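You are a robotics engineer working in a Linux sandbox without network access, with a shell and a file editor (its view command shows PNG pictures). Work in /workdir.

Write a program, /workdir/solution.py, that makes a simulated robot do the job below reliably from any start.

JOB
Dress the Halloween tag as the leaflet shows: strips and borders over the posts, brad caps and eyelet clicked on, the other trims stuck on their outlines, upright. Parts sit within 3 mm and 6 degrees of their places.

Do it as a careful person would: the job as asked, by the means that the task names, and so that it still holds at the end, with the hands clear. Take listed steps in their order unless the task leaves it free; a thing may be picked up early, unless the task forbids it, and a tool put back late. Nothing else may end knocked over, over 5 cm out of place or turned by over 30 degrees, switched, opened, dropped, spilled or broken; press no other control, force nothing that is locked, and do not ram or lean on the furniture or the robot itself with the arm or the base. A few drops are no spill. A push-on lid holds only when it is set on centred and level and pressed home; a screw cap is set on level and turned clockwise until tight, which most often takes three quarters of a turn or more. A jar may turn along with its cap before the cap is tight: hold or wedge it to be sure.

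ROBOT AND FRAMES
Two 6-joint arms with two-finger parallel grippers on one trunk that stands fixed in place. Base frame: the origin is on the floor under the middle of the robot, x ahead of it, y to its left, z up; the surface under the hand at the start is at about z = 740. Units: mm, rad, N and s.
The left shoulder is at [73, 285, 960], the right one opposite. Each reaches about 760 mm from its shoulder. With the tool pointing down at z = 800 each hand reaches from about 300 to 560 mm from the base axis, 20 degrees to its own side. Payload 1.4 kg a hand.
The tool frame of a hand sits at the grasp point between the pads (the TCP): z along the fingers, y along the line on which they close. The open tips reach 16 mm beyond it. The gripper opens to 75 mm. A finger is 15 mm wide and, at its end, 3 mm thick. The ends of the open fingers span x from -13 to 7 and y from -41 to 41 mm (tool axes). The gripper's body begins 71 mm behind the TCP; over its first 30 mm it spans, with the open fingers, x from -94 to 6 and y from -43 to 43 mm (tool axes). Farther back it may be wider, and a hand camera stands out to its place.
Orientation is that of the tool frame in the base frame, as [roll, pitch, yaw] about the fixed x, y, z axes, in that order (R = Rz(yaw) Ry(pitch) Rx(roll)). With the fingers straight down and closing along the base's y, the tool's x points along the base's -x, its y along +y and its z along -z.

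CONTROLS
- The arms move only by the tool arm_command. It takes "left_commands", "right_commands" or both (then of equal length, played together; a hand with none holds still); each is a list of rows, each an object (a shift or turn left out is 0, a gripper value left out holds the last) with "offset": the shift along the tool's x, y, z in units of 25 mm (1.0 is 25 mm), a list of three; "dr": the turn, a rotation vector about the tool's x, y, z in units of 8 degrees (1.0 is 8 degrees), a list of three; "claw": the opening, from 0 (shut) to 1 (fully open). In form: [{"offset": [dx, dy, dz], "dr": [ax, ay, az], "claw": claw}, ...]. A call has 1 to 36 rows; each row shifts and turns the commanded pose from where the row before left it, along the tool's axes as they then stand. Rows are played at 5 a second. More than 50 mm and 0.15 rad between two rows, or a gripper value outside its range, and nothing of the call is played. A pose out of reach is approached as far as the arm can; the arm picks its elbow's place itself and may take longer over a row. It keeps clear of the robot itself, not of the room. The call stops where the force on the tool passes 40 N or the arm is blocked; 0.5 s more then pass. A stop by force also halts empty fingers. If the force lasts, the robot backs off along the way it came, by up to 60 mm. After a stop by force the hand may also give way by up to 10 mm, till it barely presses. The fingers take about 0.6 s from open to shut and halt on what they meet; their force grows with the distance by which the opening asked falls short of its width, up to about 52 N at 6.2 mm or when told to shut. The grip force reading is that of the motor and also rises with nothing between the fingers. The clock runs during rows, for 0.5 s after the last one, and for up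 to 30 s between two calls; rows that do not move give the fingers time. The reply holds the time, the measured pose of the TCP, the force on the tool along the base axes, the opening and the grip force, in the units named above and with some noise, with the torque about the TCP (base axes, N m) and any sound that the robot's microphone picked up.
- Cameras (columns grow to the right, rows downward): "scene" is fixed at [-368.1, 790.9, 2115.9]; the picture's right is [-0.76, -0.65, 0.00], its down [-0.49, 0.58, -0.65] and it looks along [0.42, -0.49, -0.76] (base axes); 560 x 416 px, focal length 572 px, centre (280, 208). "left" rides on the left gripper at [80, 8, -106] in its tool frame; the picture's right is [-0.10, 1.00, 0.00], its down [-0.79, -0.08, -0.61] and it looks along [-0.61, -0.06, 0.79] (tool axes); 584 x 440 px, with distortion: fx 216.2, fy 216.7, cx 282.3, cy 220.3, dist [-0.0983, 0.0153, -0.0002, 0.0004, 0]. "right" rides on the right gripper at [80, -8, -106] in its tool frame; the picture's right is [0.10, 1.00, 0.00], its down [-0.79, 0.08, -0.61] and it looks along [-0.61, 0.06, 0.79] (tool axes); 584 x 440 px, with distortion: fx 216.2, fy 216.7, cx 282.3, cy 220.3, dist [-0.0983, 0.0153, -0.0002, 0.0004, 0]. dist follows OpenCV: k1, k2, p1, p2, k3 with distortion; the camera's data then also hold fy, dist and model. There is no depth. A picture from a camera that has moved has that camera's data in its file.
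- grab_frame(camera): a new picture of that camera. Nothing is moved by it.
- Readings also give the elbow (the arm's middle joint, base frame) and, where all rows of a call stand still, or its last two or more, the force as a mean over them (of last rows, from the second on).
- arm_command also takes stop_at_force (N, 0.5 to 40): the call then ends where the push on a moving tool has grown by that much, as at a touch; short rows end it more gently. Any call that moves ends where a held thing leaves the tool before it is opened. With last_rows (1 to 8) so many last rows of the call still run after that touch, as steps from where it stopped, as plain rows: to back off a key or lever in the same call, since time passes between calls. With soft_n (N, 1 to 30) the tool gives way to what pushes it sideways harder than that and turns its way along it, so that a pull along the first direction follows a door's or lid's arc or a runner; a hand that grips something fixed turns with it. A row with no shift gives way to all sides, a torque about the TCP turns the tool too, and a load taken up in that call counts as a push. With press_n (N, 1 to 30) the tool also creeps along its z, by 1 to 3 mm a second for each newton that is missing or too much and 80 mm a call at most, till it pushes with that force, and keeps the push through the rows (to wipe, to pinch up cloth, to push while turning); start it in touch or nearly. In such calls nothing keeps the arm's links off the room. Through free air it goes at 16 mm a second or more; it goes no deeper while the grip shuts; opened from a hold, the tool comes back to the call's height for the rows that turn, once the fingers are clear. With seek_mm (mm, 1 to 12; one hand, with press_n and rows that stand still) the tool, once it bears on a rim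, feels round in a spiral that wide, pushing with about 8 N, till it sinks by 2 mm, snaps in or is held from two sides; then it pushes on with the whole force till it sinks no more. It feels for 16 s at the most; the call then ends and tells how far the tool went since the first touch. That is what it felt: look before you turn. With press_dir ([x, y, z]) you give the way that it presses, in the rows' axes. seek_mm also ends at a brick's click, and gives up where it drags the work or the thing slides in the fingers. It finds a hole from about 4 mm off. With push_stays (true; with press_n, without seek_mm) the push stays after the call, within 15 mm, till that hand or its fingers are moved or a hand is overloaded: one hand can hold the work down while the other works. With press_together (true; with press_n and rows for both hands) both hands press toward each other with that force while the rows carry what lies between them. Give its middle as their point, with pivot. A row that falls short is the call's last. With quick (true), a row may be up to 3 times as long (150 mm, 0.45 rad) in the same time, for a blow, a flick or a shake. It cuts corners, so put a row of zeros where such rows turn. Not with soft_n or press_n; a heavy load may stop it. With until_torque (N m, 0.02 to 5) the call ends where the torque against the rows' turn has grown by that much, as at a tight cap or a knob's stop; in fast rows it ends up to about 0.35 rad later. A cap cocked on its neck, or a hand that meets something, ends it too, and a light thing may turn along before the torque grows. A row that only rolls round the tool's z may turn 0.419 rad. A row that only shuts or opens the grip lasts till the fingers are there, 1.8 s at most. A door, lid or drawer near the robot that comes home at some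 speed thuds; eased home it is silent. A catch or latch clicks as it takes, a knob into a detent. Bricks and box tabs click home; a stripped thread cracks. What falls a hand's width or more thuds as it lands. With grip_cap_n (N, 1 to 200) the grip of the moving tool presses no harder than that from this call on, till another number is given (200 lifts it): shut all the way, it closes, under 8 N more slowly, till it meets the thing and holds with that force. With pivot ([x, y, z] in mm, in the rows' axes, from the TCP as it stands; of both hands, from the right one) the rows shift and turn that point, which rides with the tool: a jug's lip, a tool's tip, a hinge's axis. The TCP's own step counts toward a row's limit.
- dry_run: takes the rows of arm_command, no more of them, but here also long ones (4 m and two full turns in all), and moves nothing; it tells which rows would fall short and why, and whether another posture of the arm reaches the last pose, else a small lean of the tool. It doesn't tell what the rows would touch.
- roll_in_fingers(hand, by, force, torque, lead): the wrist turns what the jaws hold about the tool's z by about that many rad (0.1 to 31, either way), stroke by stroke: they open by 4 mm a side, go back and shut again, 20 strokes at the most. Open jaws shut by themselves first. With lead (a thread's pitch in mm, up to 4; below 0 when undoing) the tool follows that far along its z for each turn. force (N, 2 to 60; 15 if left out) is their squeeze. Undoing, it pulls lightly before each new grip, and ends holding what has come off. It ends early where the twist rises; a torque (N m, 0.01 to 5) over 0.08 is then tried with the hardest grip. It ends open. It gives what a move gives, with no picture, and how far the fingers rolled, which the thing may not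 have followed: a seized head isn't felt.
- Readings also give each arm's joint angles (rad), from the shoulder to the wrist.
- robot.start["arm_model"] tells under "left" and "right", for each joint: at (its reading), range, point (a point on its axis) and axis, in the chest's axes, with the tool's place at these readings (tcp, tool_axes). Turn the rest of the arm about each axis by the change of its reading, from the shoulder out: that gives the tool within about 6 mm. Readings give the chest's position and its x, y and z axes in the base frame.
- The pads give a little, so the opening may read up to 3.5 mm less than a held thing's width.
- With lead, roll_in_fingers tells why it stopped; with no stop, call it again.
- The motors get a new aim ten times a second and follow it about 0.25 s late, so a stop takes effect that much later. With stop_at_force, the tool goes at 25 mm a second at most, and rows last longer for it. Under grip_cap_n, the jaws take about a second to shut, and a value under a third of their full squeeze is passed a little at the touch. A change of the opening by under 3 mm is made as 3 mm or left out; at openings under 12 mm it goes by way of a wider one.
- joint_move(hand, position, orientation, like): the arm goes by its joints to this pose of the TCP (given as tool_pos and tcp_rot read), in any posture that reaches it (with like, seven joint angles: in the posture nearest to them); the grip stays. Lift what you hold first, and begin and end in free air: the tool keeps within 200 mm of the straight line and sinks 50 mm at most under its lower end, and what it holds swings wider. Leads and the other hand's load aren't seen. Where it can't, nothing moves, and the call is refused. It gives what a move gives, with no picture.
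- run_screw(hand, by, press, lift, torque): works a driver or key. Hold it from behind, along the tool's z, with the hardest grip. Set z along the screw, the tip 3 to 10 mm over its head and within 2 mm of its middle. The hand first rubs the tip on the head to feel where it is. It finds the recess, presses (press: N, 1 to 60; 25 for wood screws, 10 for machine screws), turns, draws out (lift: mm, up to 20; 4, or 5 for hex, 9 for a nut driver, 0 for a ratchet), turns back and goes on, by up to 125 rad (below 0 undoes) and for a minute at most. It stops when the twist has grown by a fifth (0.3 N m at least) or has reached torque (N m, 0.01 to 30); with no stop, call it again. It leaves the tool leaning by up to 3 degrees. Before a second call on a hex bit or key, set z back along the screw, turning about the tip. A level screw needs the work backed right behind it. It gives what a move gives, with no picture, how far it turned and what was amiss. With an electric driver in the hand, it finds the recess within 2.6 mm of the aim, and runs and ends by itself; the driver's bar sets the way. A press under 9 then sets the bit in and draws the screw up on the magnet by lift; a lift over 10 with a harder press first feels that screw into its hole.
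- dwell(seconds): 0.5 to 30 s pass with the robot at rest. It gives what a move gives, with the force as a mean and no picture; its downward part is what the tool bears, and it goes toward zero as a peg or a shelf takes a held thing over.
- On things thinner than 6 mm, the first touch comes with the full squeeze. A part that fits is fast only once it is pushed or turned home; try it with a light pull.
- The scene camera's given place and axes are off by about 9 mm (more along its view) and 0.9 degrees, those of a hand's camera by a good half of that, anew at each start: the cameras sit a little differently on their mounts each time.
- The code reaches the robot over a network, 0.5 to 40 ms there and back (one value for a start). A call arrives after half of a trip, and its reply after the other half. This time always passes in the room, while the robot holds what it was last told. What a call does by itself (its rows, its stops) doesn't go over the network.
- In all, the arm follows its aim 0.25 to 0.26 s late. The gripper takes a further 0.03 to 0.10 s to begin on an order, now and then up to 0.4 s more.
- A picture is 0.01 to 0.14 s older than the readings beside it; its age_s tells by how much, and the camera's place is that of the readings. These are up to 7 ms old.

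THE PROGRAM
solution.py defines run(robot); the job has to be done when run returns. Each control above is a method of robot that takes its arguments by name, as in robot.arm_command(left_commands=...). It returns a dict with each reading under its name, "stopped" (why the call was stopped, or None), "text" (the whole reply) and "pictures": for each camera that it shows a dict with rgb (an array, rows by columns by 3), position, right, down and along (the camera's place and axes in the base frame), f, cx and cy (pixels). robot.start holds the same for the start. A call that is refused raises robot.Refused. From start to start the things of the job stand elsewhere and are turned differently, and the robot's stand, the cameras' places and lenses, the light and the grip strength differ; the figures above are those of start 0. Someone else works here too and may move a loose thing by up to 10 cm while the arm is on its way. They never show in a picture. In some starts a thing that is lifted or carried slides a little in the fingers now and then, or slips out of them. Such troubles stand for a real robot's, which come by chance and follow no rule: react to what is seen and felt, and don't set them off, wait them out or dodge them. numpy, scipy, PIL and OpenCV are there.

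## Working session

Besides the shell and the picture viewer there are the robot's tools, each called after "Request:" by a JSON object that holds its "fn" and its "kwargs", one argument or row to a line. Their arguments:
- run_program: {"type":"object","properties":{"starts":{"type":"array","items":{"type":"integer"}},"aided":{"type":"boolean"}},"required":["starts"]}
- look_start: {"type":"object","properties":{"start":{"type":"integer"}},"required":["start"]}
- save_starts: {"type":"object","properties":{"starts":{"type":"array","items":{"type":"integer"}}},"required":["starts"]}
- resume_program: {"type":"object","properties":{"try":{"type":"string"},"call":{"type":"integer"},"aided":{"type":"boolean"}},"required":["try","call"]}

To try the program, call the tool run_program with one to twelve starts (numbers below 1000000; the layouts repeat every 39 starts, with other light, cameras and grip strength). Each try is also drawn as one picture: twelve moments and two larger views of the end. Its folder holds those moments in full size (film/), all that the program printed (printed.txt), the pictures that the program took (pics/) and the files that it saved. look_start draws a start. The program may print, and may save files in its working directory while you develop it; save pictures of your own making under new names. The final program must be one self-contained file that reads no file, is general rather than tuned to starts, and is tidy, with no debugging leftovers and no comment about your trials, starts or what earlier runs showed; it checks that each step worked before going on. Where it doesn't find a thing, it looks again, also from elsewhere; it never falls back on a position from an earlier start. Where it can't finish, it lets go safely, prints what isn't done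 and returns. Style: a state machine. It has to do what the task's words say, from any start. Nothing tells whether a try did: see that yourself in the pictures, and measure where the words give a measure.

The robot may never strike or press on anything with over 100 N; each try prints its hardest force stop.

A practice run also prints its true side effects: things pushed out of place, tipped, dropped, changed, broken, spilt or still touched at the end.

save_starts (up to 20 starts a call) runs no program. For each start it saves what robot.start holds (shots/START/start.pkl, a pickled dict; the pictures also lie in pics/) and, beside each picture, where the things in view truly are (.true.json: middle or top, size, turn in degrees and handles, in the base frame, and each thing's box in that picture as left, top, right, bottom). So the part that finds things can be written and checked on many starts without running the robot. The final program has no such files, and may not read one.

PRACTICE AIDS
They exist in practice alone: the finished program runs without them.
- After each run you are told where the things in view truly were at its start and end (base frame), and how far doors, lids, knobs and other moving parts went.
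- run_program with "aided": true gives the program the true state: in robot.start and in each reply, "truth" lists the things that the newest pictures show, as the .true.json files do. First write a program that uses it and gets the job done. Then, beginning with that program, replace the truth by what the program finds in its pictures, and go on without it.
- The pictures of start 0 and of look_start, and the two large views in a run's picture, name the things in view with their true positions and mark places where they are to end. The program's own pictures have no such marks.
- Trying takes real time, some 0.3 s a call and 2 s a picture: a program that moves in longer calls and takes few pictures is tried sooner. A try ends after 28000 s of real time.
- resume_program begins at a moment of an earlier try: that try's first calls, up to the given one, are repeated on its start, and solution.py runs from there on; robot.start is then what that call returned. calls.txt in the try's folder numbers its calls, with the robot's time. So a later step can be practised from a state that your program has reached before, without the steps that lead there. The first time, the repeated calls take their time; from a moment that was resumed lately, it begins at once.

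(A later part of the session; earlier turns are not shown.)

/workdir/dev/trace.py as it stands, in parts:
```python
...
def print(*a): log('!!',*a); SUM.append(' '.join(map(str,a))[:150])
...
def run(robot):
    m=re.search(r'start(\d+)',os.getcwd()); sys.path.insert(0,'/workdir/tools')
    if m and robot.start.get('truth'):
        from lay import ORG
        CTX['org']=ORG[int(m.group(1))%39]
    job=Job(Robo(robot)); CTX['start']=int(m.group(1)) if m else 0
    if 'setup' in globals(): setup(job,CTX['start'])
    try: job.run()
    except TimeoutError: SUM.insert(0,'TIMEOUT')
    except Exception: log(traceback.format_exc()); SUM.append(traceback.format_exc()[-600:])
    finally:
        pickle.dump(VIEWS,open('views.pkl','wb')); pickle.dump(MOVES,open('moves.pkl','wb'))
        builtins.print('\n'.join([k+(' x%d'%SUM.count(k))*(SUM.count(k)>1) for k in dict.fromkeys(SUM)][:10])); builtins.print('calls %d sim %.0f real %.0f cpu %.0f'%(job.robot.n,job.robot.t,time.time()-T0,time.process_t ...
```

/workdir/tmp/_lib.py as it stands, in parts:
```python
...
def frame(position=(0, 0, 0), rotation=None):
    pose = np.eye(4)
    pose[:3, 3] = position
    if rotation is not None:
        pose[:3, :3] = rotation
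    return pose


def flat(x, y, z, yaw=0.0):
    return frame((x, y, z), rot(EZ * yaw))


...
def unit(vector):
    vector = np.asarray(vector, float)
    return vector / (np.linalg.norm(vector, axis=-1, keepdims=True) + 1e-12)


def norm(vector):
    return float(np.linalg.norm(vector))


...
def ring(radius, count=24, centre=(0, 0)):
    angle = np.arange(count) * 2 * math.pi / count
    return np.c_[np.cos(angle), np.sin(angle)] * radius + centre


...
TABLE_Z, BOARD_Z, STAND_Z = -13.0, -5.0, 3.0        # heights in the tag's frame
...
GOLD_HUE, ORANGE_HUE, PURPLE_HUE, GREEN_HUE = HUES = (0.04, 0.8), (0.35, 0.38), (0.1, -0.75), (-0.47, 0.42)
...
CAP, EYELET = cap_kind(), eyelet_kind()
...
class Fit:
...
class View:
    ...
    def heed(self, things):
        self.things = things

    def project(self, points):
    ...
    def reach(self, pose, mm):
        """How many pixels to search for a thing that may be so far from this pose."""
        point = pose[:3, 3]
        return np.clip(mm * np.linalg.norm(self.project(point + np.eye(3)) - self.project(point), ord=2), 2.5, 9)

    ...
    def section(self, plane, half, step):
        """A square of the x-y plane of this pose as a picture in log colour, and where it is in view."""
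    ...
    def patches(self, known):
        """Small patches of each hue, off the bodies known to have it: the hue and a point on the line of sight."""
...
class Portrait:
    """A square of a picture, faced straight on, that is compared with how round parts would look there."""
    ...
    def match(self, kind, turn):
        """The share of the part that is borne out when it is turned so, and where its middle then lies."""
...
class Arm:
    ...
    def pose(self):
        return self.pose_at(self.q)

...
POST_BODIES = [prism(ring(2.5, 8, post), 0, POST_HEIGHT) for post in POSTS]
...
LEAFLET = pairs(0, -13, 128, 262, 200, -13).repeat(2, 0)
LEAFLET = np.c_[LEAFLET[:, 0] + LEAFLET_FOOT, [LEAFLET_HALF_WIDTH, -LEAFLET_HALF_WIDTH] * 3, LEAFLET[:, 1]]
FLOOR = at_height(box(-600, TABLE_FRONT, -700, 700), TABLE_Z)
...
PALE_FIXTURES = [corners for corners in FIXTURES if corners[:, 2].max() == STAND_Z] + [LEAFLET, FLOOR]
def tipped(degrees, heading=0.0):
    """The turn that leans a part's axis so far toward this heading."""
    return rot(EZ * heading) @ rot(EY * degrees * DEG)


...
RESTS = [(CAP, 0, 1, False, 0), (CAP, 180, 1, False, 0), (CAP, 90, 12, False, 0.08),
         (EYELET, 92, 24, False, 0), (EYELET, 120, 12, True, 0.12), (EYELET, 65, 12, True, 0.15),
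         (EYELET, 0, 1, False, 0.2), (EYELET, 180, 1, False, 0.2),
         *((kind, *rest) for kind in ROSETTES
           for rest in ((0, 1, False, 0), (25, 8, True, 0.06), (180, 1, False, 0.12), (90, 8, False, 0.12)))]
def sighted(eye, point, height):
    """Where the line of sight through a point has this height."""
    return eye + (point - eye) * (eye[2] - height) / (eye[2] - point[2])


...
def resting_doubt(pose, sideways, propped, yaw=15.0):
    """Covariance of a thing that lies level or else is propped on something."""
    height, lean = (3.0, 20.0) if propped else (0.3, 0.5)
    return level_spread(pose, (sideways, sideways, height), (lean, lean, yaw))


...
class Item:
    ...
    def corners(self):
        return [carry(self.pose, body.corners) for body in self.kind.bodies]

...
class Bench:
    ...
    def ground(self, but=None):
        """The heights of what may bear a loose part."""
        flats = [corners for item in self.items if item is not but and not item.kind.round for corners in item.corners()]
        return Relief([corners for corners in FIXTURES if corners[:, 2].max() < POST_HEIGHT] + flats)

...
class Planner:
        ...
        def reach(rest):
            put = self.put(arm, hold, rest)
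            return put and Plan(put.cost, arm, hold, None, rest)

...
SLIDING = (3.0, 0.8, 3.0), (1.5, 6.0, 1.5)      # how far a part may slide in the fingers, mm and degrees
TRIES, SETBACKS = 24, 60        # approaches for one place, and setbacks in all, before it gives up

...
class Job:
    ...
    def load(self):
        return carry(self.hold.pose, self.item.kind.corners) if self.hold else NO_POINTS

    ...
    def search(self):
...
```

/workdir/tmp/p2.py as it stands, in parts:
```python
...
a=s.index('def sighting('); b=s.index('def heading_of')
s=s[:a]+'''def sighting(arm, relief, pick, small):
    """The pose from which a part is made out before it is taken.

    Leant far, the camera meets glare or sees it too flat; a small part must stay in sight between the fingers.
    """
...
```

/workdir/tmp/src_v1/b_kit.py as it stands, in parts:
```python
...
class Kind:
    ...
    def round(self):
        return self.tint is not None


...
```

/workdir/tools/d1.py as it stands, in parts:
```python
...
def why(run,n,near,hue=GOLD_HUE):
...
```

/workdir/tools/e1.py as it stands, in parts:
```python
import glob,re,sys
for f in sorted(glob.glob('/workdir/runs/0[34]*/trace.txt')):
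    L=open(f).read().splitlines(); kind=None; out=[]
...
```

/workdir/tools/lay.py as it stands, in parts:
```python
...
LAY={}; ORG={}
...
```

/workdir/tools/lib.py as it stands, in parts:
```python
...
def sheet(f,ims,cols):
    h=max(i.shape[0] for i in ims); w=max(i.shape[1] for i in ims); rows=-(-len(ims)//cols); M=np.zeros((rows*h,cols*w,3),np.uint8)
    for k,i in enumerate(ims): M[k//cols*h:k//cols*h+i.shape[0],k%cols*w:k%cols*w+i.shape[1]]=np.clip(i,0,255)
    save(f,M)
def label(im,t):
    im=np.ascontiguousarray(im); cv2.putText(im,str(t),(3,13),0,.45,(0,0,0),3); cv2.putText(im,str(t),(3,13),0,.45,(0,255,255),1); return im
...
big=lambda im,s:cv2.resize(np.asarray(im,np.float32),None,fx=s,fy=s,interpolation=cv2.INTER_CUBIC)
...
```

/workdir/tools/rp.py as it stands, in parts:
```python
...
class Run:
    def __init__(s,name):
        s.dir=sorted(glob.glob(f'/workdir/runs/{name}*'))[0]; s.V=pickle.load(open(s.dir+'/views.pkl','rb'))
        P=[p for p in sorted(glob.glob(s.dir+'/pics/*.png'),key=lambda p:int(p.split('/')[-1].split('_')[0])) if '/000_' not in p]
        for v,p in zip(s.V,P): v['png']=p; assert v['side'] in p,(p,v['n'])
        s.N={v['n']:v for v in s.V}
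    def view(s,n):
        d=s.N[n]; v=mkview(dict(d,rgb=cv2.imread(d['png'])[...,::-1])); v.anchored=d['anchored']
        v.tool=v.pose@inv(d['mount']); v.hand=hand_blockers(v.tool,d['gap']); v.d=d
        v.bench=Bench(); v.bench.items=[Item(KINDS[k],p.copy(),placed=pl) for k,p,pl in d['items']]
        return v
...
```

```bash
cd /workdir/tools && cat lay.py | head -20; grep -B2 "confirm False" ../runs/047_start526/trace.txt ../runs/047_start514/trace.txt | cut -c1-200 | head -20; cat > d4.py <<'E'
from d1 import *
for run,n,near in (('047_start526',157,(-173,66,1)),('047_start526',163,(-173,66,1)),('047_start514',179,(-44,-163,1))):
    why(run,n,np.array(near))
E
python d4.py; ls ../shots | wc -l; python -c "
import json,glob
print(json.load(open(glob.glob('../shots/2/pics/*scene*.true.json')[0])))" | cut -c1-1500
```

```text
import json,pickle,numpy as np
LAY={}; ORG={}
for s in range(39):
    th={}
    for cam in('scene','left','right'):
        for t in json.load(open(f'/workdir/shots/{s}/pics/000_{cam}.true.json'))['things']: th[(t['name'],tuple(t['centre']))]=t
    LAY[s]=list(th.values())
    c=[t for t in LAY[s] if 'cat' in t['name']][0]['centre']; ORG[s]=np.array([c[0]+40,c[1]-230,753.])
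if __name__=='__main__':
  for s,T in LAY.items():
    o=ORG[s]
    f=lambda t:'%d,%d,%d'%tuple(np.array(t['centre'])-o)+(' t%d'%t['tilt'] if t['tilt']>3 and 'eyelet' not in t['name'] else '')+(' y%d t%d'%(t['yaw'],t['tilt']) if 'eyelet' in t['name'] else '')
    print(s,o[:2].astype(int),'R:',' | '.join(f(t) for t in T if 'rosette' in t['name']),' C:',' | '.join(f(t) for t in T if 'cap' in t['name']),' E:',' | '.join(f(t) for t in T if 'eyelet' in t['name']))
../runs/047_start526/trace.txt-[154 t190 r382 c9] APPROACH brad cap left at [-173.7   66.5   12.3] -30/0/0 gap 30 cost 2.9 to CLICK [76. 50.  6.]
../runs/047_start526/trace.txt-   look #157 l tag=0.75/55 d[ 0.5 -1.   0.5] tool [-174.5   66.2   34.3] -30/0/0
../runs/047_start526/trace.txt:     confirm False brad cap [-173.3   66.3   -5. ] lean 0 yaw -51 
--
../runs/047_start526/trace.txt-[160 t202 r399 c9] APPROACH brad cap left at [-172.9   65.6   13.3] 15/0/0 gap 30 cost 3.3 to CLICK [76. 50.  6.]
../runs/047_start526/trace.txt-   look #163 l tag=0.76/81 d[-0.6  0.1 -0.2] tool [-174.9   67.1   34.4] 15/0/1
../runs/047_start526/trace.txt:     confirm False brad cap [-172.9   65.6   -5. ] lean 0 yaw 88 
--
../runs/047_start514/trace.txt-[174 t215 r414 c11] APPROACH brad cap right at [ -47.8 -163.7   13.7] 15/34/0 gap 30 cost 5.3 to CLICK [76. 50.  6.]
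../runs/047_start514/trace.txt-   look #179 r tag=0.74/283 d[ 1.4 -0.2  0.3] tool [ -44.5 -163.8   37. ] 15/22/0
../runs/047_start514/trace.txt:     confirm False brad cap [ -44.9 -163.    -5. ] lean 0 yaw 166 
047_start526 157 anch True board hue [0.36 0.45] patches [array([-168., -180.,    1.]), array([-168.,   65.,    1.]), array([-138., -101.,    1.]), array([ -76., -304.,    1.]), array([ -69., -319.,    1.])]
 level -5.0 seen 1.0 old 1
   brad cap 0 merit 0.35 fit 0.54/13 total 0.62 [-169.61   63.94    1.  ]
   brad cap 180 merit 0.03 fit 0.41/16 total 0.24 [-171.94   65.53    1.  ]
   brad cap 90 merit 0.39 fit 0.43/10 total 0.60 [-171.81   64.4     2.8 ]
   eyelet 92 merit 0.31 fit 0.21/10 total 0.41 [-168.83   65.19    4.13]
   eyelet 120 merit -0.01 fit 0.20/9 total 0.10 [-173.63   67.96   12.77]
   eyelet 65 merit 0.07 fit 0.18/7 total 0.16 [-168.98   67.16    4.67]
   eyelet 0 merit -0.58 fit 0.21/9 total -0.48 [-165.23   69.52    3.5 ]
   eyelet 180 merit -0.35 fit 0.05/3 total -0.33 [-177.66   68.78   16.  ]
047_start526 163 anch True board hue [0.34 0.43] patches [array([-136., -101.,    1.]), array([-66., 102.,   1.]), array([  55., -101.,    1.]), array([ 174., -302.,    1.])]
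047_start514 179 anch True board hue [0.32 0.45] patches [array([-155.,  -59.,    1.]), array([ -63., -232.,    1.]), array([ -63., -111.,    1.]), array([ -44., -163.,    1.]), array([ 33., 251.,   1.]), array([  58., -346.,    1.]), array([ 98., 191.,   1.]), array([ 98., 248.,   1.]), array([ 117., -344.,    1.]), array([ 142., -282.,    1.])]
 level -5.0 seen 1.0 old 1
   brad cap 0 merit 0.79 fit 0.71/17 total 1.15 [ -42.83 -163.03    1.  ]
   brad cap 180 merit 0.53 fit 0.45/18 total 0.75 [ -47.28 -164.69    1.  ]
   brad cap 90 merit 0.73 fit 0.42/10 total 0.93 [ -47.54 -163.05    2.8 ]
   eyelet 92 merit 0.99 fit 0.30/16 total 1.14 [ -47.83 -163.13    4.13]
   eyelet 120 merit 0.64 fit 0.25/14 total 0.76 [ -57.56 -167.4    12.77]
   eyelet 65 merit 0.63 fit 0.27/15 total 0.76 [ -48.68 -162.61    4.67]
   eyelet 0 merit -0.28 fit 0.18/9 total -0.19 [ -45.77 -163.2     3.5 ]
   eyelet 180 merit -0.06 fit 0.12/7 total -0.00 [ -61.59 -169.56   16.  ]
39
{'time_s': 0.0, 'things': [{'name': 'glitter strip', 'centre': [490.0, 190.0, 757.0], 'size': [14.0, 204.0, 3.0], 'yaw': -90.0, 'tilt': 0, 'foot_top_z': [756.0, 759.0], 'box': [171, 286, 290, 317]}, {'name': 'glitter strip', 'centre': [490.0, -20.0, 757.0], 'size': [14.0, 204.0, 3.0], 'yaw': -90.0, 'tilt': 0, 'foot_top_z': [756.0, 759.0], 'box': [244, 250, 348, 272]}, {'name': 'pumpkin border', 'centre': [590.0, 315.0, 757.0], 'size': [120.0, 29.0, 3.0], 'yaw': -90.0, 'tilt': 0, 'foot_top_z': [756.0, 759.0], 'box': [78, 301, 150, 337]}, {'name': 'bone border', 'centre': [525.0, 315.0, 757.0], 'size': [120.0, 20.0, 3.0], 'yaw': -90.0, 'tilt': 0, 'foot_top_z': [756.0, 759.0], 'box': [115, 310, 184, 349]}, {'name': 'cat picture', 'centre': [450.0, 315.0, 759.0], 'size': [76.0, 54.0, 5.0], 'yaw': -90.0, 'tilt': 0, 'foot_top_z':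 [756.0, 761.0], 'box': [160, 322, 232, 359]}, {'name': 'poison label', 'centre': [585.0, -105.0, 760.0], 'size': [37.0, 30.0, 7.0], 'yaw': -90.0, 'tilt': 0, 'foot_top_z': [756.0, 763.0], 'box': [262, 235, 282, 243]}, {'name': 'venom label', 'centre': [585.0, -185.0, 760.0], 'size': [37.0, 25.0, 7.0], 'yaw': -90.0, 'tilt': 0, 'foot_top_z': [756.0, 763.0], 'box': [283, 226, 298, 233]}, {'name': 'paper rosette', 'centre': [452.0, -98.0, 755.0], 'size': [23.0, 23.0, 13.0], 'yaw': 87.0, 'tilt': 0, 'foot_top_z': [748.0, 761.0], 'box': [325, 249, 338, 258]}, {'name': 'paper rosette', 'centre': [516.0, -198.0, 763.0], 'size': [23.0, 23.0, 13.0], 'yaw': -167.0, 'ti
```

```bash
cd /workdir/tools && cat > d5.py <<'E'
from rp import *
ims=[]
for run,n,near in (('047_start526',157,(-173,66,1)),('047_start526',163,(-173,66,1)),('047_start526',169,(-173,66,1)),('047_start514',179,(-44,-163,1)),('047_start509',307,(-199,-18,-7)),('047_start516',38,(-208,110,-7))):
    R=Run(run); n=min(R.N,key=lambda m:abs(m-n)); v=R.view(n); c=v.project(np.array(near,float)).astype(int)
    x0,y0=np.clip(c-35,0,(584-70,440-70)); im=big(v.rgb[y0:y0+70,x0:x0+70],4)
    P=Portrait(v,np.array(near,float),GOLD_HUE,PALE_FIXTURES); ev=cv2.resize((P.evidence[...,0]+1)*127,(280,280),interpolation=0)
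    ims.append(np.concatenate([label(im.clip(0,255).astype(np.uint8),'%s %d'%(run[-3:],n)),np.dstack([ev]*3)],0))
sheet('/workdir/tmp/a.png',ims,6)
E
python d5.py
```

```text
(no output)
```

View /workdir/tmp/a.png

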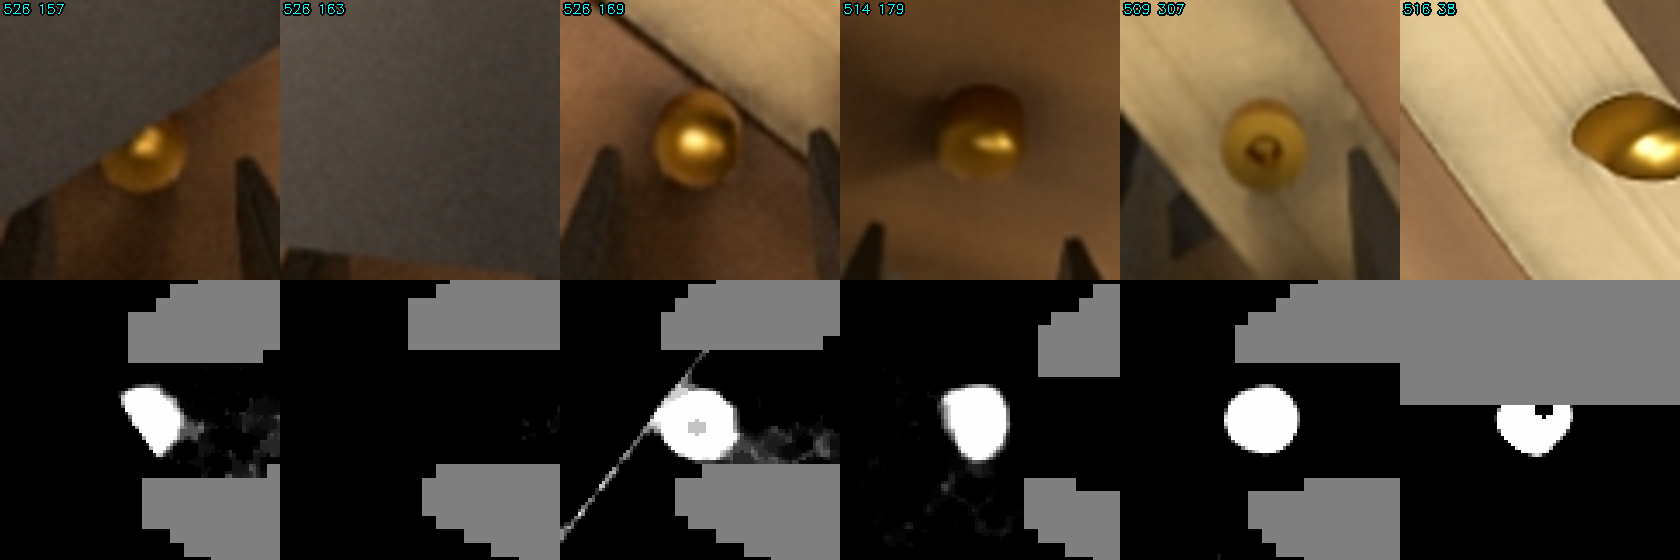

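```bash
cd /workdir && for s in 522 530 510; do echo "=== $s"; grep -v "steer\|SLOW" runs/047_start$s/trace.txt | grep "APPROACH\|!!\|confirm False" | cut -c1-150 | head -48; done; grep -h "^\[" runs/047_start510/trace.txt | awk '{print $1,$3,$5,$6,$7}' | tail -40 | tr '\n' ';'
```

```text
=== 522
[37 t46 r87 c5] APPROACH strip right at [   0.  -105.    17.1] 0/0/0 gap 28 cost 2.4 to POSTS [-12. -50.   0.]
[74 t85 r159 c6] APPROACH strip left at [  0.  105.   17.1] 0/0/0 gap 28 cost 2.7 to POSTS [-12.  50.   0.]
[105 t121 r241 c7] APPROACH bone border left at [ 35.  229.8  17.7] -90/8/0 gap 34 cost 2.8 to POSTS [76.  0.  3.]
[132 t154 r298 c8] APPROACH pumpkin border left at [100.  239.   16.9] -90/0/0 gap 43 cost 2.9 to POSTS [-100.    0.    3.]
[161 t186 r353 c9] APPROACH brad cap left at [-162.1   27.5   12.3] -90/0/0 gap 30 cost 2.4 to CLICK [76. 50.  6.]
[190 t220 r424 c10] APPROACH brad cap left at [-150.3 -138.5   13.7] -75/16/0 gap 30 cost 3.0 to CLICK [ 76. -50.   6.]
[227 t264 r506 c11] APPROACH brad cap right at [ -94.  -225.1   13.2] 30/8/0 gap 30 cost 3.0 to CLICK [-100.   50.    6.]
[258 t307 r583 c12] APPROACH brad cap right at [  23.1 -326.    12.3] 0/0/0 gap 30 cost 2.5 to CLICK [-100.  -50.    6.]
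[284 t342 r643 c13] APPROACH cat picture left at [-40.  230.   19.3] -90/0/0 gap 68 cost 5.0 to GLUE [33.  0.  0.]
[320 t388 r717 c14] APPROACH bat left at [-124.   230.    19.9] -90/0/0 gap 26 cost 2.5 to GLUE [ 48.3 -10.    5.1]
[358 t434 r789 c15] APPROACH poison label right at [  95.  -190.    20.6] 90/8/0 gap 44 cost 3.7 to GLUE [-20.   20.5   0. ]
[396 t485 r862 c16] APPROACH venom label right at [  95.  -266.    19.9] 90/0/0 gap 39 cost 2.9 to GLUE [-20.  -20.5   0. ]
[431 t527 r1157 c17] APPROACH orange rosette right at [ -15.6 -213.    14.2] 15/8/0 gap 37 cost 2.1 to GLUE [-59.  28.   0.]
[469 t572 r1222 c17] APPROACH purple rosette right at [  21.5 -269.6   19.2] 95/-20/0 gap 37 cost 2.8 to GLUE [-59.   0.   0.]
[516 t629 r1517 c18] APPROACH green rosette right at [ -28.3 -272.4   13.4] 15/0/0 gap 37 cost 1.9 to GLUE [-59. -28.   0.]
!! No eyelet is in reach; looking again.
[550 t672 r1563 c21] APPROACH eyelet right at [-191.7 -140.5    6.9] 3/-5/2 gap 44 cost 20.6 to NONE [-154.  -130.     4.3]
     confirm False eyelet [-193.3 -129.9   -3.7] lean 92 yaw -87 
!! The eyelet is not where it was.
[558 t692 r1580 c22] APPROACH eyelet left at [-190.2 -139.7    6.8] 4/-5/2 gap 32 cost 27.1 to NONE [-16.5 -98.    4.3]
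     confirm False eyelet [-192.  -129.1   -3.8] lean 92 yaw -86 
!! The eyelet is not where it was.
[566 t715 r1599 c23] APPROACH eyelet right at [-191.6 -139.7    6.9] 3/-5/2 gap 44 cost 25.6 to NONE [-103.5  -98.     4.3]
     confirm False eyelet [-193.1 -129.1   -3.7] lean 92 yaw -87 
!! The eyelet is not where it was.
!! DEV skip eyelet
!! The tag is dressed.
=== 530
[46 t55 r100 c5] APPROACH strip right at [   0.  -105.    17.1] 0/0/0 gap 28 cost 2.4 to POSTS [-12. -50.   0.]
[79 t92 r164 c6] APPROACH strip left at [  0.  105.   17.1] 0/0/0 gap 28 cost 2.6 to POSTS [-12.  50.   0.]
[107 t124 r232 c7] APPROACH bone border left at [ 35.  230.8  18.2] -90/16/0 gap 34 cost 3.6 to POSTS [76.  0.  3.]
[141 t163 r304 c8] APPROACH pumpkin border left at [100.  239.   16.9] -90/0/0 gap 43 cost 2.9 to POSTS [-100.    0.    3.]
[167 t192 r358 c9] APPROACH brad cap left at [-207.9   98.3    4.3] -75/0/0 gap 30 cost 2.9 to CLICK [76. 50.  6.]
[193 t228 r425 c10] APPROACH brad cap right at [ 236.2 -256.6    6.7] 0/34/7 gap 30 cost 11.2 to NONE [  20. -100.   -5.]
!! Setback in grip: stopped in row 2 (right hand): the held thing left the tool; the commanded pose is now the measured one
[228 t271 r477 c11] APPROACH brad cap right at [ 240.5 -256.9    6.5] 31/42/10 gap 30 cost 10.2 to CLICK [ 76. -50.   6.]
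[260 t315 r544 c13] APPROACH brad cap right at [  11.1 -106.4   13.8] 30/22/0 gap 30 cost 3.4 to CLICK [ 76. -50.   6.]
[291 t353 r611 c14] APPROACH brad cap right at [-210.5  -46.3    4.3] 75/0/0 gap 30 cost 2.8 to CLICK [-100.   50.    6.]
[315 t385 r663 c15] APPROACH brad cap right at [ 103.2 -330.9    7.8] -90/34/0 gap 30 cost 8.3 to CLICK [-100.  -50.    6.]
[319 t397 r673 c15] APPROACH brad cap right at [  98.4 -339.1    5.7] -90/16/0 gap 30 cost 2.9 to CLICK [-100.  -50.    6.]
!! The brad cap has not clicked; taking it anew where it stands.
[348 t439 r760 c16] APPROACH brad cap right at [-100.   -50.5   24.8] 90/0/0 gap 30 cost 2.8 to CLICK [-100.  -50.    6.]
     confirm False brad cap [-100.   -50.     7.5] lean 0 yaw 0 
!! The brad cap is not where it was.
[351 t442 r767 c17] APPROACH brad cap right at [-118.4  -87.3   15. ] 63/-26/0 gap 30 cost 11.4 to NONE [-100. -100.   -5.]
[378 t479 r823 c19] APPROACH brad cap right at [-100.9  -98.8   12.2] 0/0/0 gap 30 cost 2.8 to CLICK [-100.  -50.    6.]
[407 t516 r884 c20] APPROACH cat picture left at [-40.  230.   19.3] -90/0/0 gap 68 cost 5.5 to GLUE [33.  0.  0.]
[465 t582 r993 c21] APPROACH bat left at [-124.   230.    20.6] -90/8/0 gap 26 cost 3.4 to GLUE [ 48.9 -10.    5. ]
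[585 t705 r1518 c22] APPROACH poison label right at [  95.  -190.    20.6] 90/8/0 gap 44 cost 4.1 to GLUE [-20.   20.5   0. ]
[644 t776 r1591 c24] APPROACH venom label right at [  95.  -266.    20.6] 90/8/0 gap 39 cost 3.1 to GLUE [-20.  -20.5   0. ]
[686 t823 r1654 c24] APPROACH orange rosette right at [ -40.9 -141.    15.1] 30/8/0 gap 37 cost 2.0 to GLUE [-59.  28.   0.]
[731 t872 r1714 c25] APPROACH purple rosette right at [  -1.5 -231.2   13.6] 15/0/0 gap 37 cost 2.3 to GLUE [-59.   0.   0.]
[763 t911 r1756 c26] APPROACH green rosette right at [ -12.7 -283.6   13.4] 0/0/0 gap 37 cost 1.9 to GLUE [-59. -28.   0.]
!! Setback in press: the fingertips have not met the green rosette
[795 t952 r2165 c27] APPROACH green rosette right at [-59.4 -29.   18.4] 75/0/0 gap 37 cost 2.0 to GLUE [-59. -28.   0.]
[838 t998 r2581 c28] APPROACH eyelet right at [  -1.4 -364.2    3.3] 38/0/0 gap 32 cost 12.7 to NONE [ -40.  -136.     4.3]
[859 t1028 r2619 c29] APPROACH eyelet right at [ -35.9 -152.3   14.7] -90/-33/0 gap 32 cost 10.6 to CLICK [104.   0.   0.]
[863 t1039 r2629 c30] APPROACH eyelet right at [ -36.  -143.8   11.3] 91/0/0 gap 32 cost 12.8 to NONE [ -50.  -146.     4.3]
[867 t1050 r2642 c30] APPROACH eyelet right at [ -35.6 -152.    14.8] -88/-33/0 gap 32 cost 10.6 to CLICK [104.   0.   0.]
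[871 t1062 r2654 c31] APPROACH eyelet right at [ -36.1 -143.8   11.3] 91/0/0 gap 32 cost 12.8 to NONE [ -50.  -146.     4.3]
[875 t1073 r2665 c32] APPROACH eyelet right at [ -35.6 -152.    14.7] -89/-33/0 gap 32 cost 10.6 to CLICK [104.   0.   0.]
[879 t1084 r2675 c33] APPROACH eyelet right at [ -36.2 -144.    11.3] 91/0/0 gap 32 cost 12.8 to NONE [ -50.  -146.     4.3]
[883 t1096 r2683 c33] APPROACH eyelet right at [ -35.5 -152.    14.7] -89/-33/0 gap 32 cost 10.6 to CLICK [104.   0.   0.]
[887 t1107 r2693 c34] APPROACH eyelet right at [ -36.1 -143.9   11.3] 91/0/0 gap 32 cost 12.8 to NONE [ -50.  -146.     4.3]
[891 t1119 r2702 c34] APPROACH eyelet right at [ -35.5 -152.    14.7] -89/-33/0 gap 32 cost 10.6 to CLICK [104.   0.   0.]
[895 t1130 r2712 c35] APPROACH eyelet right at [ -36.2 -143.8   11.3] 91/0/0 gap 32 cost 12.8 to NONE [ -50.  -146.     4.3]
!! DEV skip eyelet
!! The tag is dressed.
=== 510
[37 t47 r84 c5] APPROACH strip left at [  -0.9 -105.    18.8] 0/22/0 gap 28 cost 4.1 to POSTS [-12. -50.   0.]
[82 t101 r192 c6] APPROACH strip left at [  1.1 105.   18. ] 0/8/0 gap 28 cost 2.3 to POSTS [-12.  50.   0.]
[117 t139 r260 c7] APPROACH bone border left at [ 33.7 229.   14. ] 90/0/-7 gap 34 cost 6.9 to POSTS [76.  0.  3.]
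[146 t176 r337 c11] APPROACH pumpkin border left at [ 96.1 179.1  14.1] -90/8/13 gap 26 cost 14.6 to NONE [ 35. 230.   3.]
[170 t215 r406 c12] APPROACH pumpkin border left at [ 35.  239.   17.4] -90/0/0 gap 43 cost 3.9 to POSTS [-100.    0.    3.]
[207 t258 r479 c14] APPROACH brad cap left at [-168.4 -219.2   13.9] -60/28/0 gap 30 cost 4.1 to CLICK [76. 50.  6.]
[240 t299 r549 c14] APPROACH brad cap right at [ -44.4 -395.4    4.7] 0/48/0 gap 30 cost 12.1 to CLICK [ 76. -50.   6.]
!! Setback in grip: the fingers have not closed on the brad cap
[274 t340 r591 c15] APPROACH brad cap right at [ -23.3 -398.     4.7] 45/48/0 gap 30 cost 12.1 to CLICK [ 76. -50.   6.]
     confirm False brad cap [ -19.3 -394.1  -13. ] lean 0 yaw 0 
!! The brad cap is not where it was.
[277 t345 r596 c16] APPROACH brad cap right at [ -48.8 -403.9    4.7] 75/48/0 gap 30 cost 13.3 to CLICK [ 76. -50.   6.]
[319 t399 r697 c18] APPROACH brad cap left at [-197.1 -307.9    5.8] -15/28/0 gap 30 cost 4.9 to CLICK [-100.   50.    6.]
[347 t442 r772 c19] APPROACH brad cap right at [-110.9 -429.     6.1] -15/22/0 gap 30 cost 4.0 to CLICK [-100.  -50.    6.]
[375 t480 r844 c19] APPROACH cat picture left at [-40.  243.   20.2] 90/-8/0 gap 68 cost 8.2 to GLUE [33.  0.  0.]
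[441 t555 r1298 c21] APPROACH bat left at [-125.1  230.    21.4] 0/22/0 gap 49 cost 4.4 to GLUE [48.4 -9.4  5. ]
[472 t595 r1546 c22] APPROACH poison label right at [  89.7 -190.    20.6] 0/44/0 gap 50 cost 10.5 to NONE [-100. -100.   -5.]
[499 t633 r1590 c23] APPROACH poison label left at [-100.  -100.    12.2] -45/0/0 gap 44 cost 3.5 to GLUE [-20.   20.5   0. ]
[535 t682 r1655 c24] APPROACH venom label right at [  91.1 -270.    21.2] 0/34/0 gap 51 cost 8.9 to NONE [-100. -100.   -5.]
[562 t720 r1689 c25] APPROACH venom label left at [-102.8  -97.2   12.9] -45/8/0 gap 39 cost 3.6 to GLUE [-20.  -20.5   0. ]
[600 t770 r2014 c26] APPROACH orange rosette left at [ -21.4 -198.8   14.9] -45/28/0 gap 37 cost 4.2 to GLUE [-59.  28.   0.]
[668 t842 r2484 c27] APPROACH purple rosette right at [  34.3 -228.4   21.9] 5/22/0 gap 37 cost 5.0 to GLUE [-59.   0.   0.]
!! Setback in grip: stopped in row 5 (right hand): the held thing left the tool; the commanded pose is now the measured one
[687 t868 r2516 c28] APPROACH purple rosette right at [  40.  -233.6   18.2] 25/24/8 gap 37 cost 5.6 to GLUE [-59.   0.   0.]
!! Setback in carry: stopped in row 15 (right hand): the held thing left the tool; the commanded pose is now the measured one
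[713 t903 r2555 c29] APPROACH purple rosette left at [  -7.9 -125.5   15. ] -30/22/0 gap 37 cost 3.2 to GLUE [-59.   0.   0.]
!! The purple rosette is not right; taking it again.
[789 t979 r2907 c30] APPROACH purple rosette left at [-58.4  -2.4  19.2] -45/8/0 gap 37 cost 2.1 to GLUE [-59.   0.   0.]
[864 t1052 r4709 c31] APPROACH green rosette right at [ -11.3 -273.8   14.9] 15/34/0 gap 37 cost 4.9 to GLUE [-59. -28.   0.]
     confirm False green rosette [  -8.2 -272.9   -4.9] lean 0 yaw -96 
!! The green rosette is not where it was.
[869 t1062 r4719 c32] APPROACH green rosette right at [ -27.  -275.4   14.8] -30/34/0 gap 37 cost 4.9 to GLUE [-59. -28.   0.]
!! Setback in press: the fingertips have not met the green rosette
[905 t1106 r4785 c33] APPROACH green rosette left at [-58.6 -28.5  18.4] -90/0/0 gap 37 cost 2.8 to GLUE [-59. -28.   0.]
[705 r2543 RECOVER  ;[708 r2546 CHOOSE eye(-180,-100,92) gre(-8,-272,0);[708 r2546 SEARCH  ;[713 r2555 CHOOSE eye(-180,-100,92) gre(-8,-272,0);[713 r2555 APPROACH purple rosette;[716 r2558 REACH  ;[740 r2580 GRIP  ;[744 r2591 CARRY  ;[747 r2597 LAY goal [-59.;[775 r2628 RELEASE  ;[778 r2631 PRESS  ;[785 r2777 CHECK  ;[789 r2907 CHOOSE eye(-180,-100,92) gre(-8,-272,0);[789 r2907 APPROACH purple rosette;[792 r3038 REACH  ;[814 r4102 GRIP  ;[818 r4148 CARRY  ;[821 r4155 LAY goal [-59.;[853 r4195 RELEASE  ;[856 r4404 PRESS  ;[863 r4708 CHECK  ;[864 r4709 CHOOSE eye(-180,-100,92) gre(-8,-272,0);[864 r4709 APPROACH green rosette;[869 r4719 CHOOSE eye(-180,-100,92) gre(-24,-276,0);[869 r4719 APPROACH green rosette;[872 r4725 REACH  ;[881 r4736 GRIP  ;[885 r4748 CARRY  ;[888 r4758 LAY goal [-59.;[895 r4769 RELEASE  ;[898 r4774 PRESS  ;[903 r4783 RECOVER  ;[905 r4785 CHOOSE eye(-180,-100,92) gre(-58,-29,0);[905 r4785 APPROACH green rosette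;[910 r4796 REACH  ;[932 r4818 GRIP  ;[936 r4826 CARRY  ;[939 r4833 LAY goal [-59.;[966 r4871 RELEASE  ;[969 r5080 PRESS  ;
```

```bash
cd /workdir/tools && cat > i1.py <<'E'
from rp import *
from lay import LAY,ORG
import os,re
from multiprocessing import Pool
def one(d):
    name=os.path.basename(d); s=int(re.search(r'start(\d+)',name).group(1))%39; out=[]
    try: R=Run(name+'/'[:0]); 
    except Exception as e: return out
    if R.dir!=d: return out
    parts=[(t,np.array(t['centre'])-ORG[s]) for t in LAY[s] if 'cap' in t['name'] or 'eyelet' in t['name']]
    gone=set()
    for d0 in R.V:
        if 'png' not in d0: continue
        for k,(t,c) in enumerate(parts):
            if d0['state'] in('reach','grip') and norm(d0['tool'][:2,3]-c[:2])<25: gone.add(k)
        if d0['state'] not in('wake','search','approach','choose') or not d0['anchored'] and d0['state']=='wake': continue
        eye=d0['pose'][:3,3]; todo=[k for k,(t,c) in enumerate(parts) if k not in gone and norm(c-eye)<300]
        if not todo: continue
        v=R.view(d0['n']); B=v.bench; ground=B.ground(); v.heed([])
        known={GOLD_HUE:[c for item in B.items if item.kind.hue==GOLD_HUE and item.placed for c in item.corners()]+[LEAFLET,FLOOR]+POST_BODIES}
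        P=[p for h,p in v.patches(known)]; pale=PALE_FIXTURES+[c for item in B.items if not item.kind.round for c in item.corners()]
        for k in todo:
            t,c=parts[k]; near=[p for p in P if norm(np.cross(c-eye,unit(p-eye)))<13]
            if not near: continue
            point=min(near,key=lambda p:norm(np.cross(c-eye,unit(p-eye)))); level=float(round(t['foot_top_z'][0]-753)); 
            level=min((TABLE_Z,BOARD_Z,STAND_Z),key=lambda z:abs(z-level))
            por=Portrait(v,sighted(eye,point,level+7),GOLD_HUE,pale)
            if por.share_seen<=.85: continue
            rec=dict(run=name,k=k,n=d0['n'],state=d0['state'],name=t['name'],tilt=t['tilt'],dist=norm(c-eye),elev=math.degrees(math.asin(unit(eye-c)[2])),res={})
            for kind,lean,count,propped,handicap in RESTS:
                if kind.hue==GOLD_HUE:
                    turns=[tipped(lean,2*math.pi*j/count) for j in range(count)]
                    share,middle,turn=max(((*por.match(kind,turn),turn) for turn in turns),key=first)
                    middle=sighted(eye,middle,level+((kind.middle-kind.corners)@turn[2]).max()); guess=frame(middle-turn@kind.middle,turn)
                    fit=v.fit(kind.shape,guess,resting_doubt(guess,2.0,propped),v.reach(guess,2.0)) if share>0.25 else Fit(guess,None,0,0)
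                    rec['res'][kind.name[:3],lean]=(share-handicap,fit.score)
                    if kind is CAP and lean==180: rec['face']=v.section(flat(*fit.pose[:3,3]),10,0.5)[0]; rec['face0']=v.section(flat(*guess[:3,3]),10,0.5)[0]
            out.append(rec)
    return out
if __name__=='__main__':
    D=[d for d in sorted(glob.glob('/workdir/runs/0[34]*')) if os.path.exists(d+'/views.pkl') and int(os.path.basename(d)[:3])>=37]
    print(len(D)); t=time.time()
    with Pool(2) as p: O=sum(p.map(one,D,1),[])
    pickle.dump(O,open('/workdir/tmp/ident.pkl','wb')); print(len(O),time.time()-t)
E
OMP_NUM_THREADS=1 python i1.py; python - <<'E'
import pickle,collections
O=pickle.load(open('/workdir/tmp/ident.pkl','rb'))
print(collections.Counter((o['name'],round(o['tilt']/30)*30) for o in O))
E
```

```text
77
1556 124.33277535438538
Counter({('brad cap', 0): 1108, ('tufted eyelet', 90): 346, ('brad cap', 180): 65, ('tufted eyelet', 120): 30, ('brad cap', 30): 7})
```

```bash
cd /workdir/tools && cat > i2.py <<'E'
from lib import *
O=pickle.load(open('/workdir/tmp/ident.pkl','rb'))
def true(o): return ('bra',180 if o['tilt']>90 else 0) if 'cap' in o['name'] else ('eye',92 if o['tilt']<105 else 120)
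for w in (0.5,0.8,1.0):
  C=collections.Counter()
  for o in O:
    tot={k:m+w*f for k,(m,f) in o['res'].items()}; b=max(tot,key=tot.get); C[true(o),b,o['dist']<215]+=1
  print(w,{k:v for k,v in sorted(C.items()) if k[0]!=k[1]},sum(v for k,v in C.items() if k[0]==k[1]))
inv_=[o for o in O if true(o)==('bra',180)]; up=[o for o in O if true(o)==('bra',0)]
d=lambda o:(o['res']['bra',180][0]-o['res']['bra',0][0],o['res']['bra',180][1]-o['res']['bra',0][1])
print('inv',np.percentile([d(o) for o in inv_],[0,5,10,25,50,75,100],axis=0).T); print('up',np.percentile([d(o) for o in up],[0,50,75,90,95,99,100],axis=0).T)
up.sort(key=lambda o:-d(o)[0]); inv_.sort(key=lambda o:d(o)[0])
ims=[label(big(np.exp(o['face'])-12,3).clip(0,255).astype(np.uint8),'%.2f %d/%d'%(d(o)[0],o['dist'],o['elev'])) for o in inv_[:36]+up[:24]]
sheet('/workdir/tmp/a.png',ims,12)
E
python i2.py
```

```text
0.5 {(('bra', 0), ('bra', 90), False): 5, (('bra', 0), ('bra', 90), True): 1, (('bra', 0), ('bra', 180), False): 2, (('bra', 0), ('bra', 180), True): 1, (('bra', 0), ('eye', 92), False): 1, (('bra', 0), ('eye', 120), False): 1, (('bra', 180), ('bra', 0), False): 4, (('bra', 180), ('bra', 0), True): 11, (('bra', 180), ('bra', 90), False): 1, (('eye', 92), ('bra', 0), False): 1, (('eye', 120), ('eye', 92), True): 4} 1524
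0.8 {(('bra', 0), ('bra', 90), False): 9, (('bra', 0), ('bra', 90), True): 2, (('bra', 0), ('bra', 180), False): 1, (('bra', 0), ('bra', 180), True): 1, (('bra', 180), ('bra', 0), False): 5, (('bra', 180), ('bra', 0), True): 10, (('bra', 180), ('bra', 90), False): 2, (('eye', 92), ('bra', 0), False): 1, (('eye', 92), ('bra', 90), False): 1, (('eye', 120), ('eye', 92), True): 2} 1522
1.0 {(('bra', 0), ('bra', 90), False): 10, (('bra', 0), ('bra', 90), True): 2, (('bra', 0), ('bra', 180), False): 1, (('bra', 0), ('bra', 180), True): 1, (('bra', 180), ('bra', 0), False): 5, (('bra', 180), ('bra', 0), True): 14, (('bra', 180), ('bra', 90), False): 2, (('eye', 92), ('bra', 0), False): 2, (('eye', 92), ('bra', 90), False): 1, (('eye', 120), ('eye', 92), True): 2} 1516
inv [[-0.18 -0.13 -0.05  0.07  0.14  0.18  0.26]
 [-0.37 -0.26 -0.23 -0.17 -0.04  0.    0.11]]
up [[-0.5  -0.27 -0.17 -0.1  -0.05  0.02  0.17]
 [-0.93 -0.38 -0.33 -0.28 -0.22 -0.11  0.  ]]
```

View /workdir/tmp/a.png

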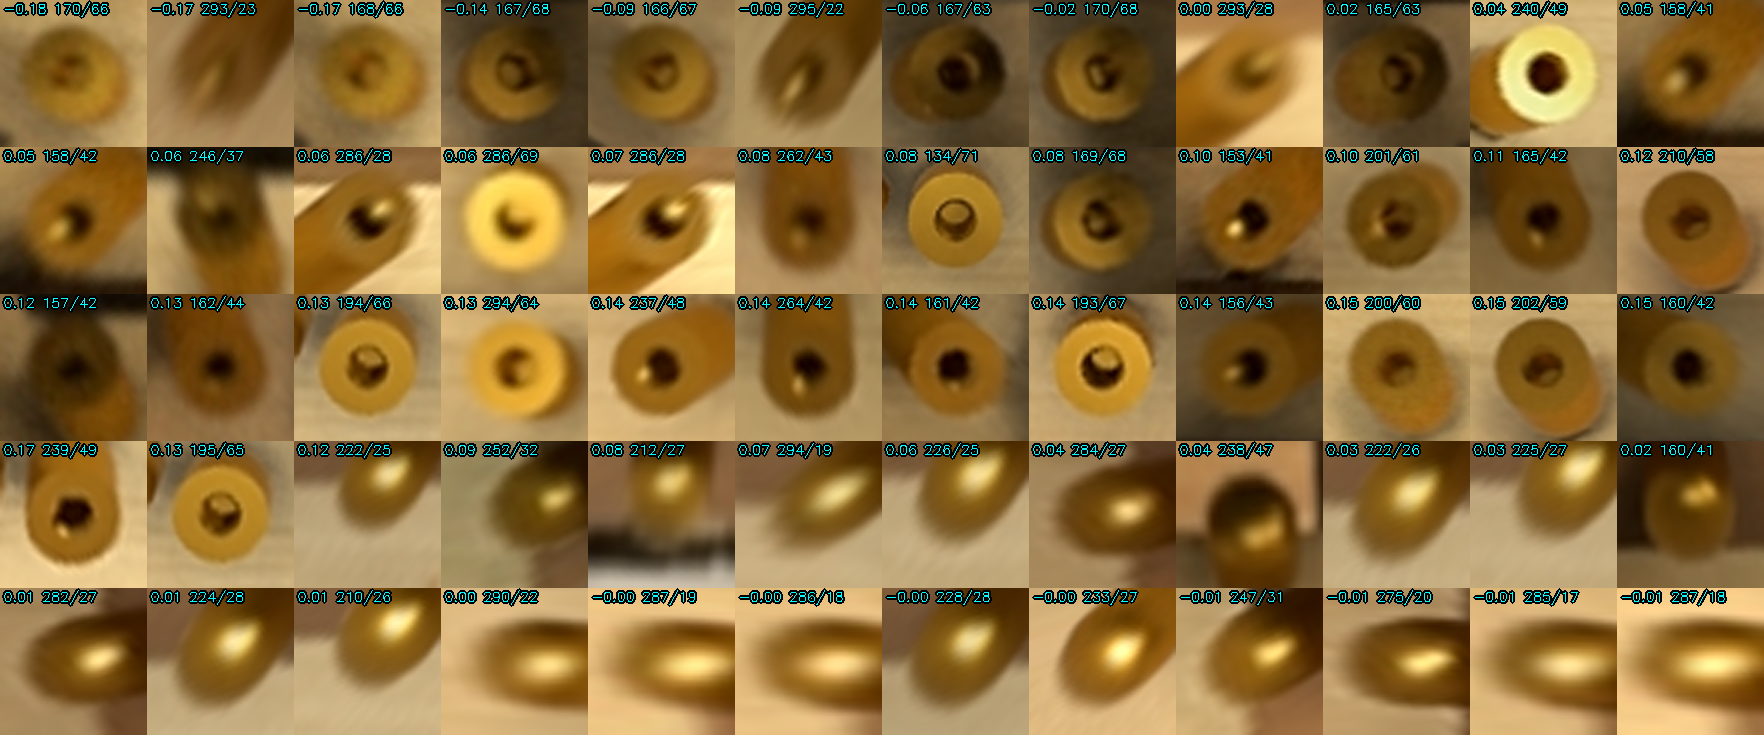

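```bash
cd /workdir/tools && cat > i3.py <<'E'
from lib import *
O=pickle.load(open('/workdir/tmp/ident.pkl','rb'))
def true(o): return ('bra',180 if o['tilt']>90 else 0) if 'cap' in o['name'] else ('eye',92 if o['tilt']<105 else 120)
inv_=[o for o in O if true(o)==('bra',180)]; up=[o for o in O if true(o)==('bra',0)]
def feat(im,r0,r1,play,q):
    L=np.float32(im[...,:2].mean(2)); c=len(L)//2
    sh=np.stack(np.meshgrid(*[np.arange(-play,play+.1,.5)]*2),-1).reshape(-1,1,2)
    S=lambda r:cv2.remap(L,np.float32((ring(r,16)+sh)/.5+c),None,cv2.INTER_LINEAR,borderMode=cv2.BORDER_REPLICATE)
    return np.percentile(S(r1)-S(r0),q,axis=1).max()
for key in('face','face0'):
 for r0,r1,play,q in((2.2,5,1.5,50),(2.2,4.5,1.5,30),(2.4,4.5,2,30),(2.4,4.2,2,20),(2,4.5,2,30),(2.4,4.5,2.5,40)):
    a=[feat(o[key],r0,r1,play,q) for o in inv_ if o['elev']>30]; b=[feat(o[key],r0,r1,play,q) for o in up if o['elev']>30]
    print(key,r0,r1,play,q,'inv',np.percentile(a,[0,5,10,25,50]),'up',np.percentile(b,[50,90,95,99,100]))
E
python i3.py
```

```text
face 2.2 5 1.5 50 inv [0.22 0.38 0.43 0.56 0.85] up [-0.1   0.11  0.21  0.56  1.08]
face 2.2 4.5 1.5 30 inv [0.17 0.29 0.33 0.43 0.66] up [-0.14  0.06  0.12  0.3   0.9 ]
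face 2.4 4.5 2 30 inv [0.17 0.24 0.28 0.38 0.57] up [-0.07  0.07  0.13  0.3   0.71]
face 2.4 4.2 2 20 inv [0.15 0.23 0.24 0.3  0.46] up [-0.09  0.05  0.09  0.17  0.66]
face 2 4.5 2 30 inv [0.18 0.3  0.37 0.45 0.74] up [-0.09  0.08  0.15  0.34  1.09]
face 2.4 4.5 2.5 40 inv [0.2  0.3  0.34 0.46 0.67] up [0.01 0.14 0.19 0.41 0.78]
face0 2.2 5 1.5 50 inv [0.22 0.37 0.43 0.58 0.84] up [-0.05  0.22  0.33  0.59  1.12]
face0 2.2 4.5 1.5 30 inv [0.18 0.31 0.33 0.42 0.66] up [-0.1   0.08  0.15  0.3   0.86]
face0 2.4 4.5 2 30 inv [0.17 0.25 0.27 0.37 0.58] up [-0.04  0.11  0.16  0.3   0.67]
face0 2.4 4.2 2 20 inv [0.15 0.21 0.24 0.31 0.45] up [-0.06  0.06  0.11  0.18  0.6 ]
face0 2 4.5 2 30 inv [0.18 0.31 0.37 0.46 0.74] up [-0.05  0.12  0.19  0.35  1.1 ]
face0 2.4 4.5 2.5 40 inv [0.18 0.28 0.35 0.46 0.65] up [0.03 0.22 0.31 0.42 0.81]
```

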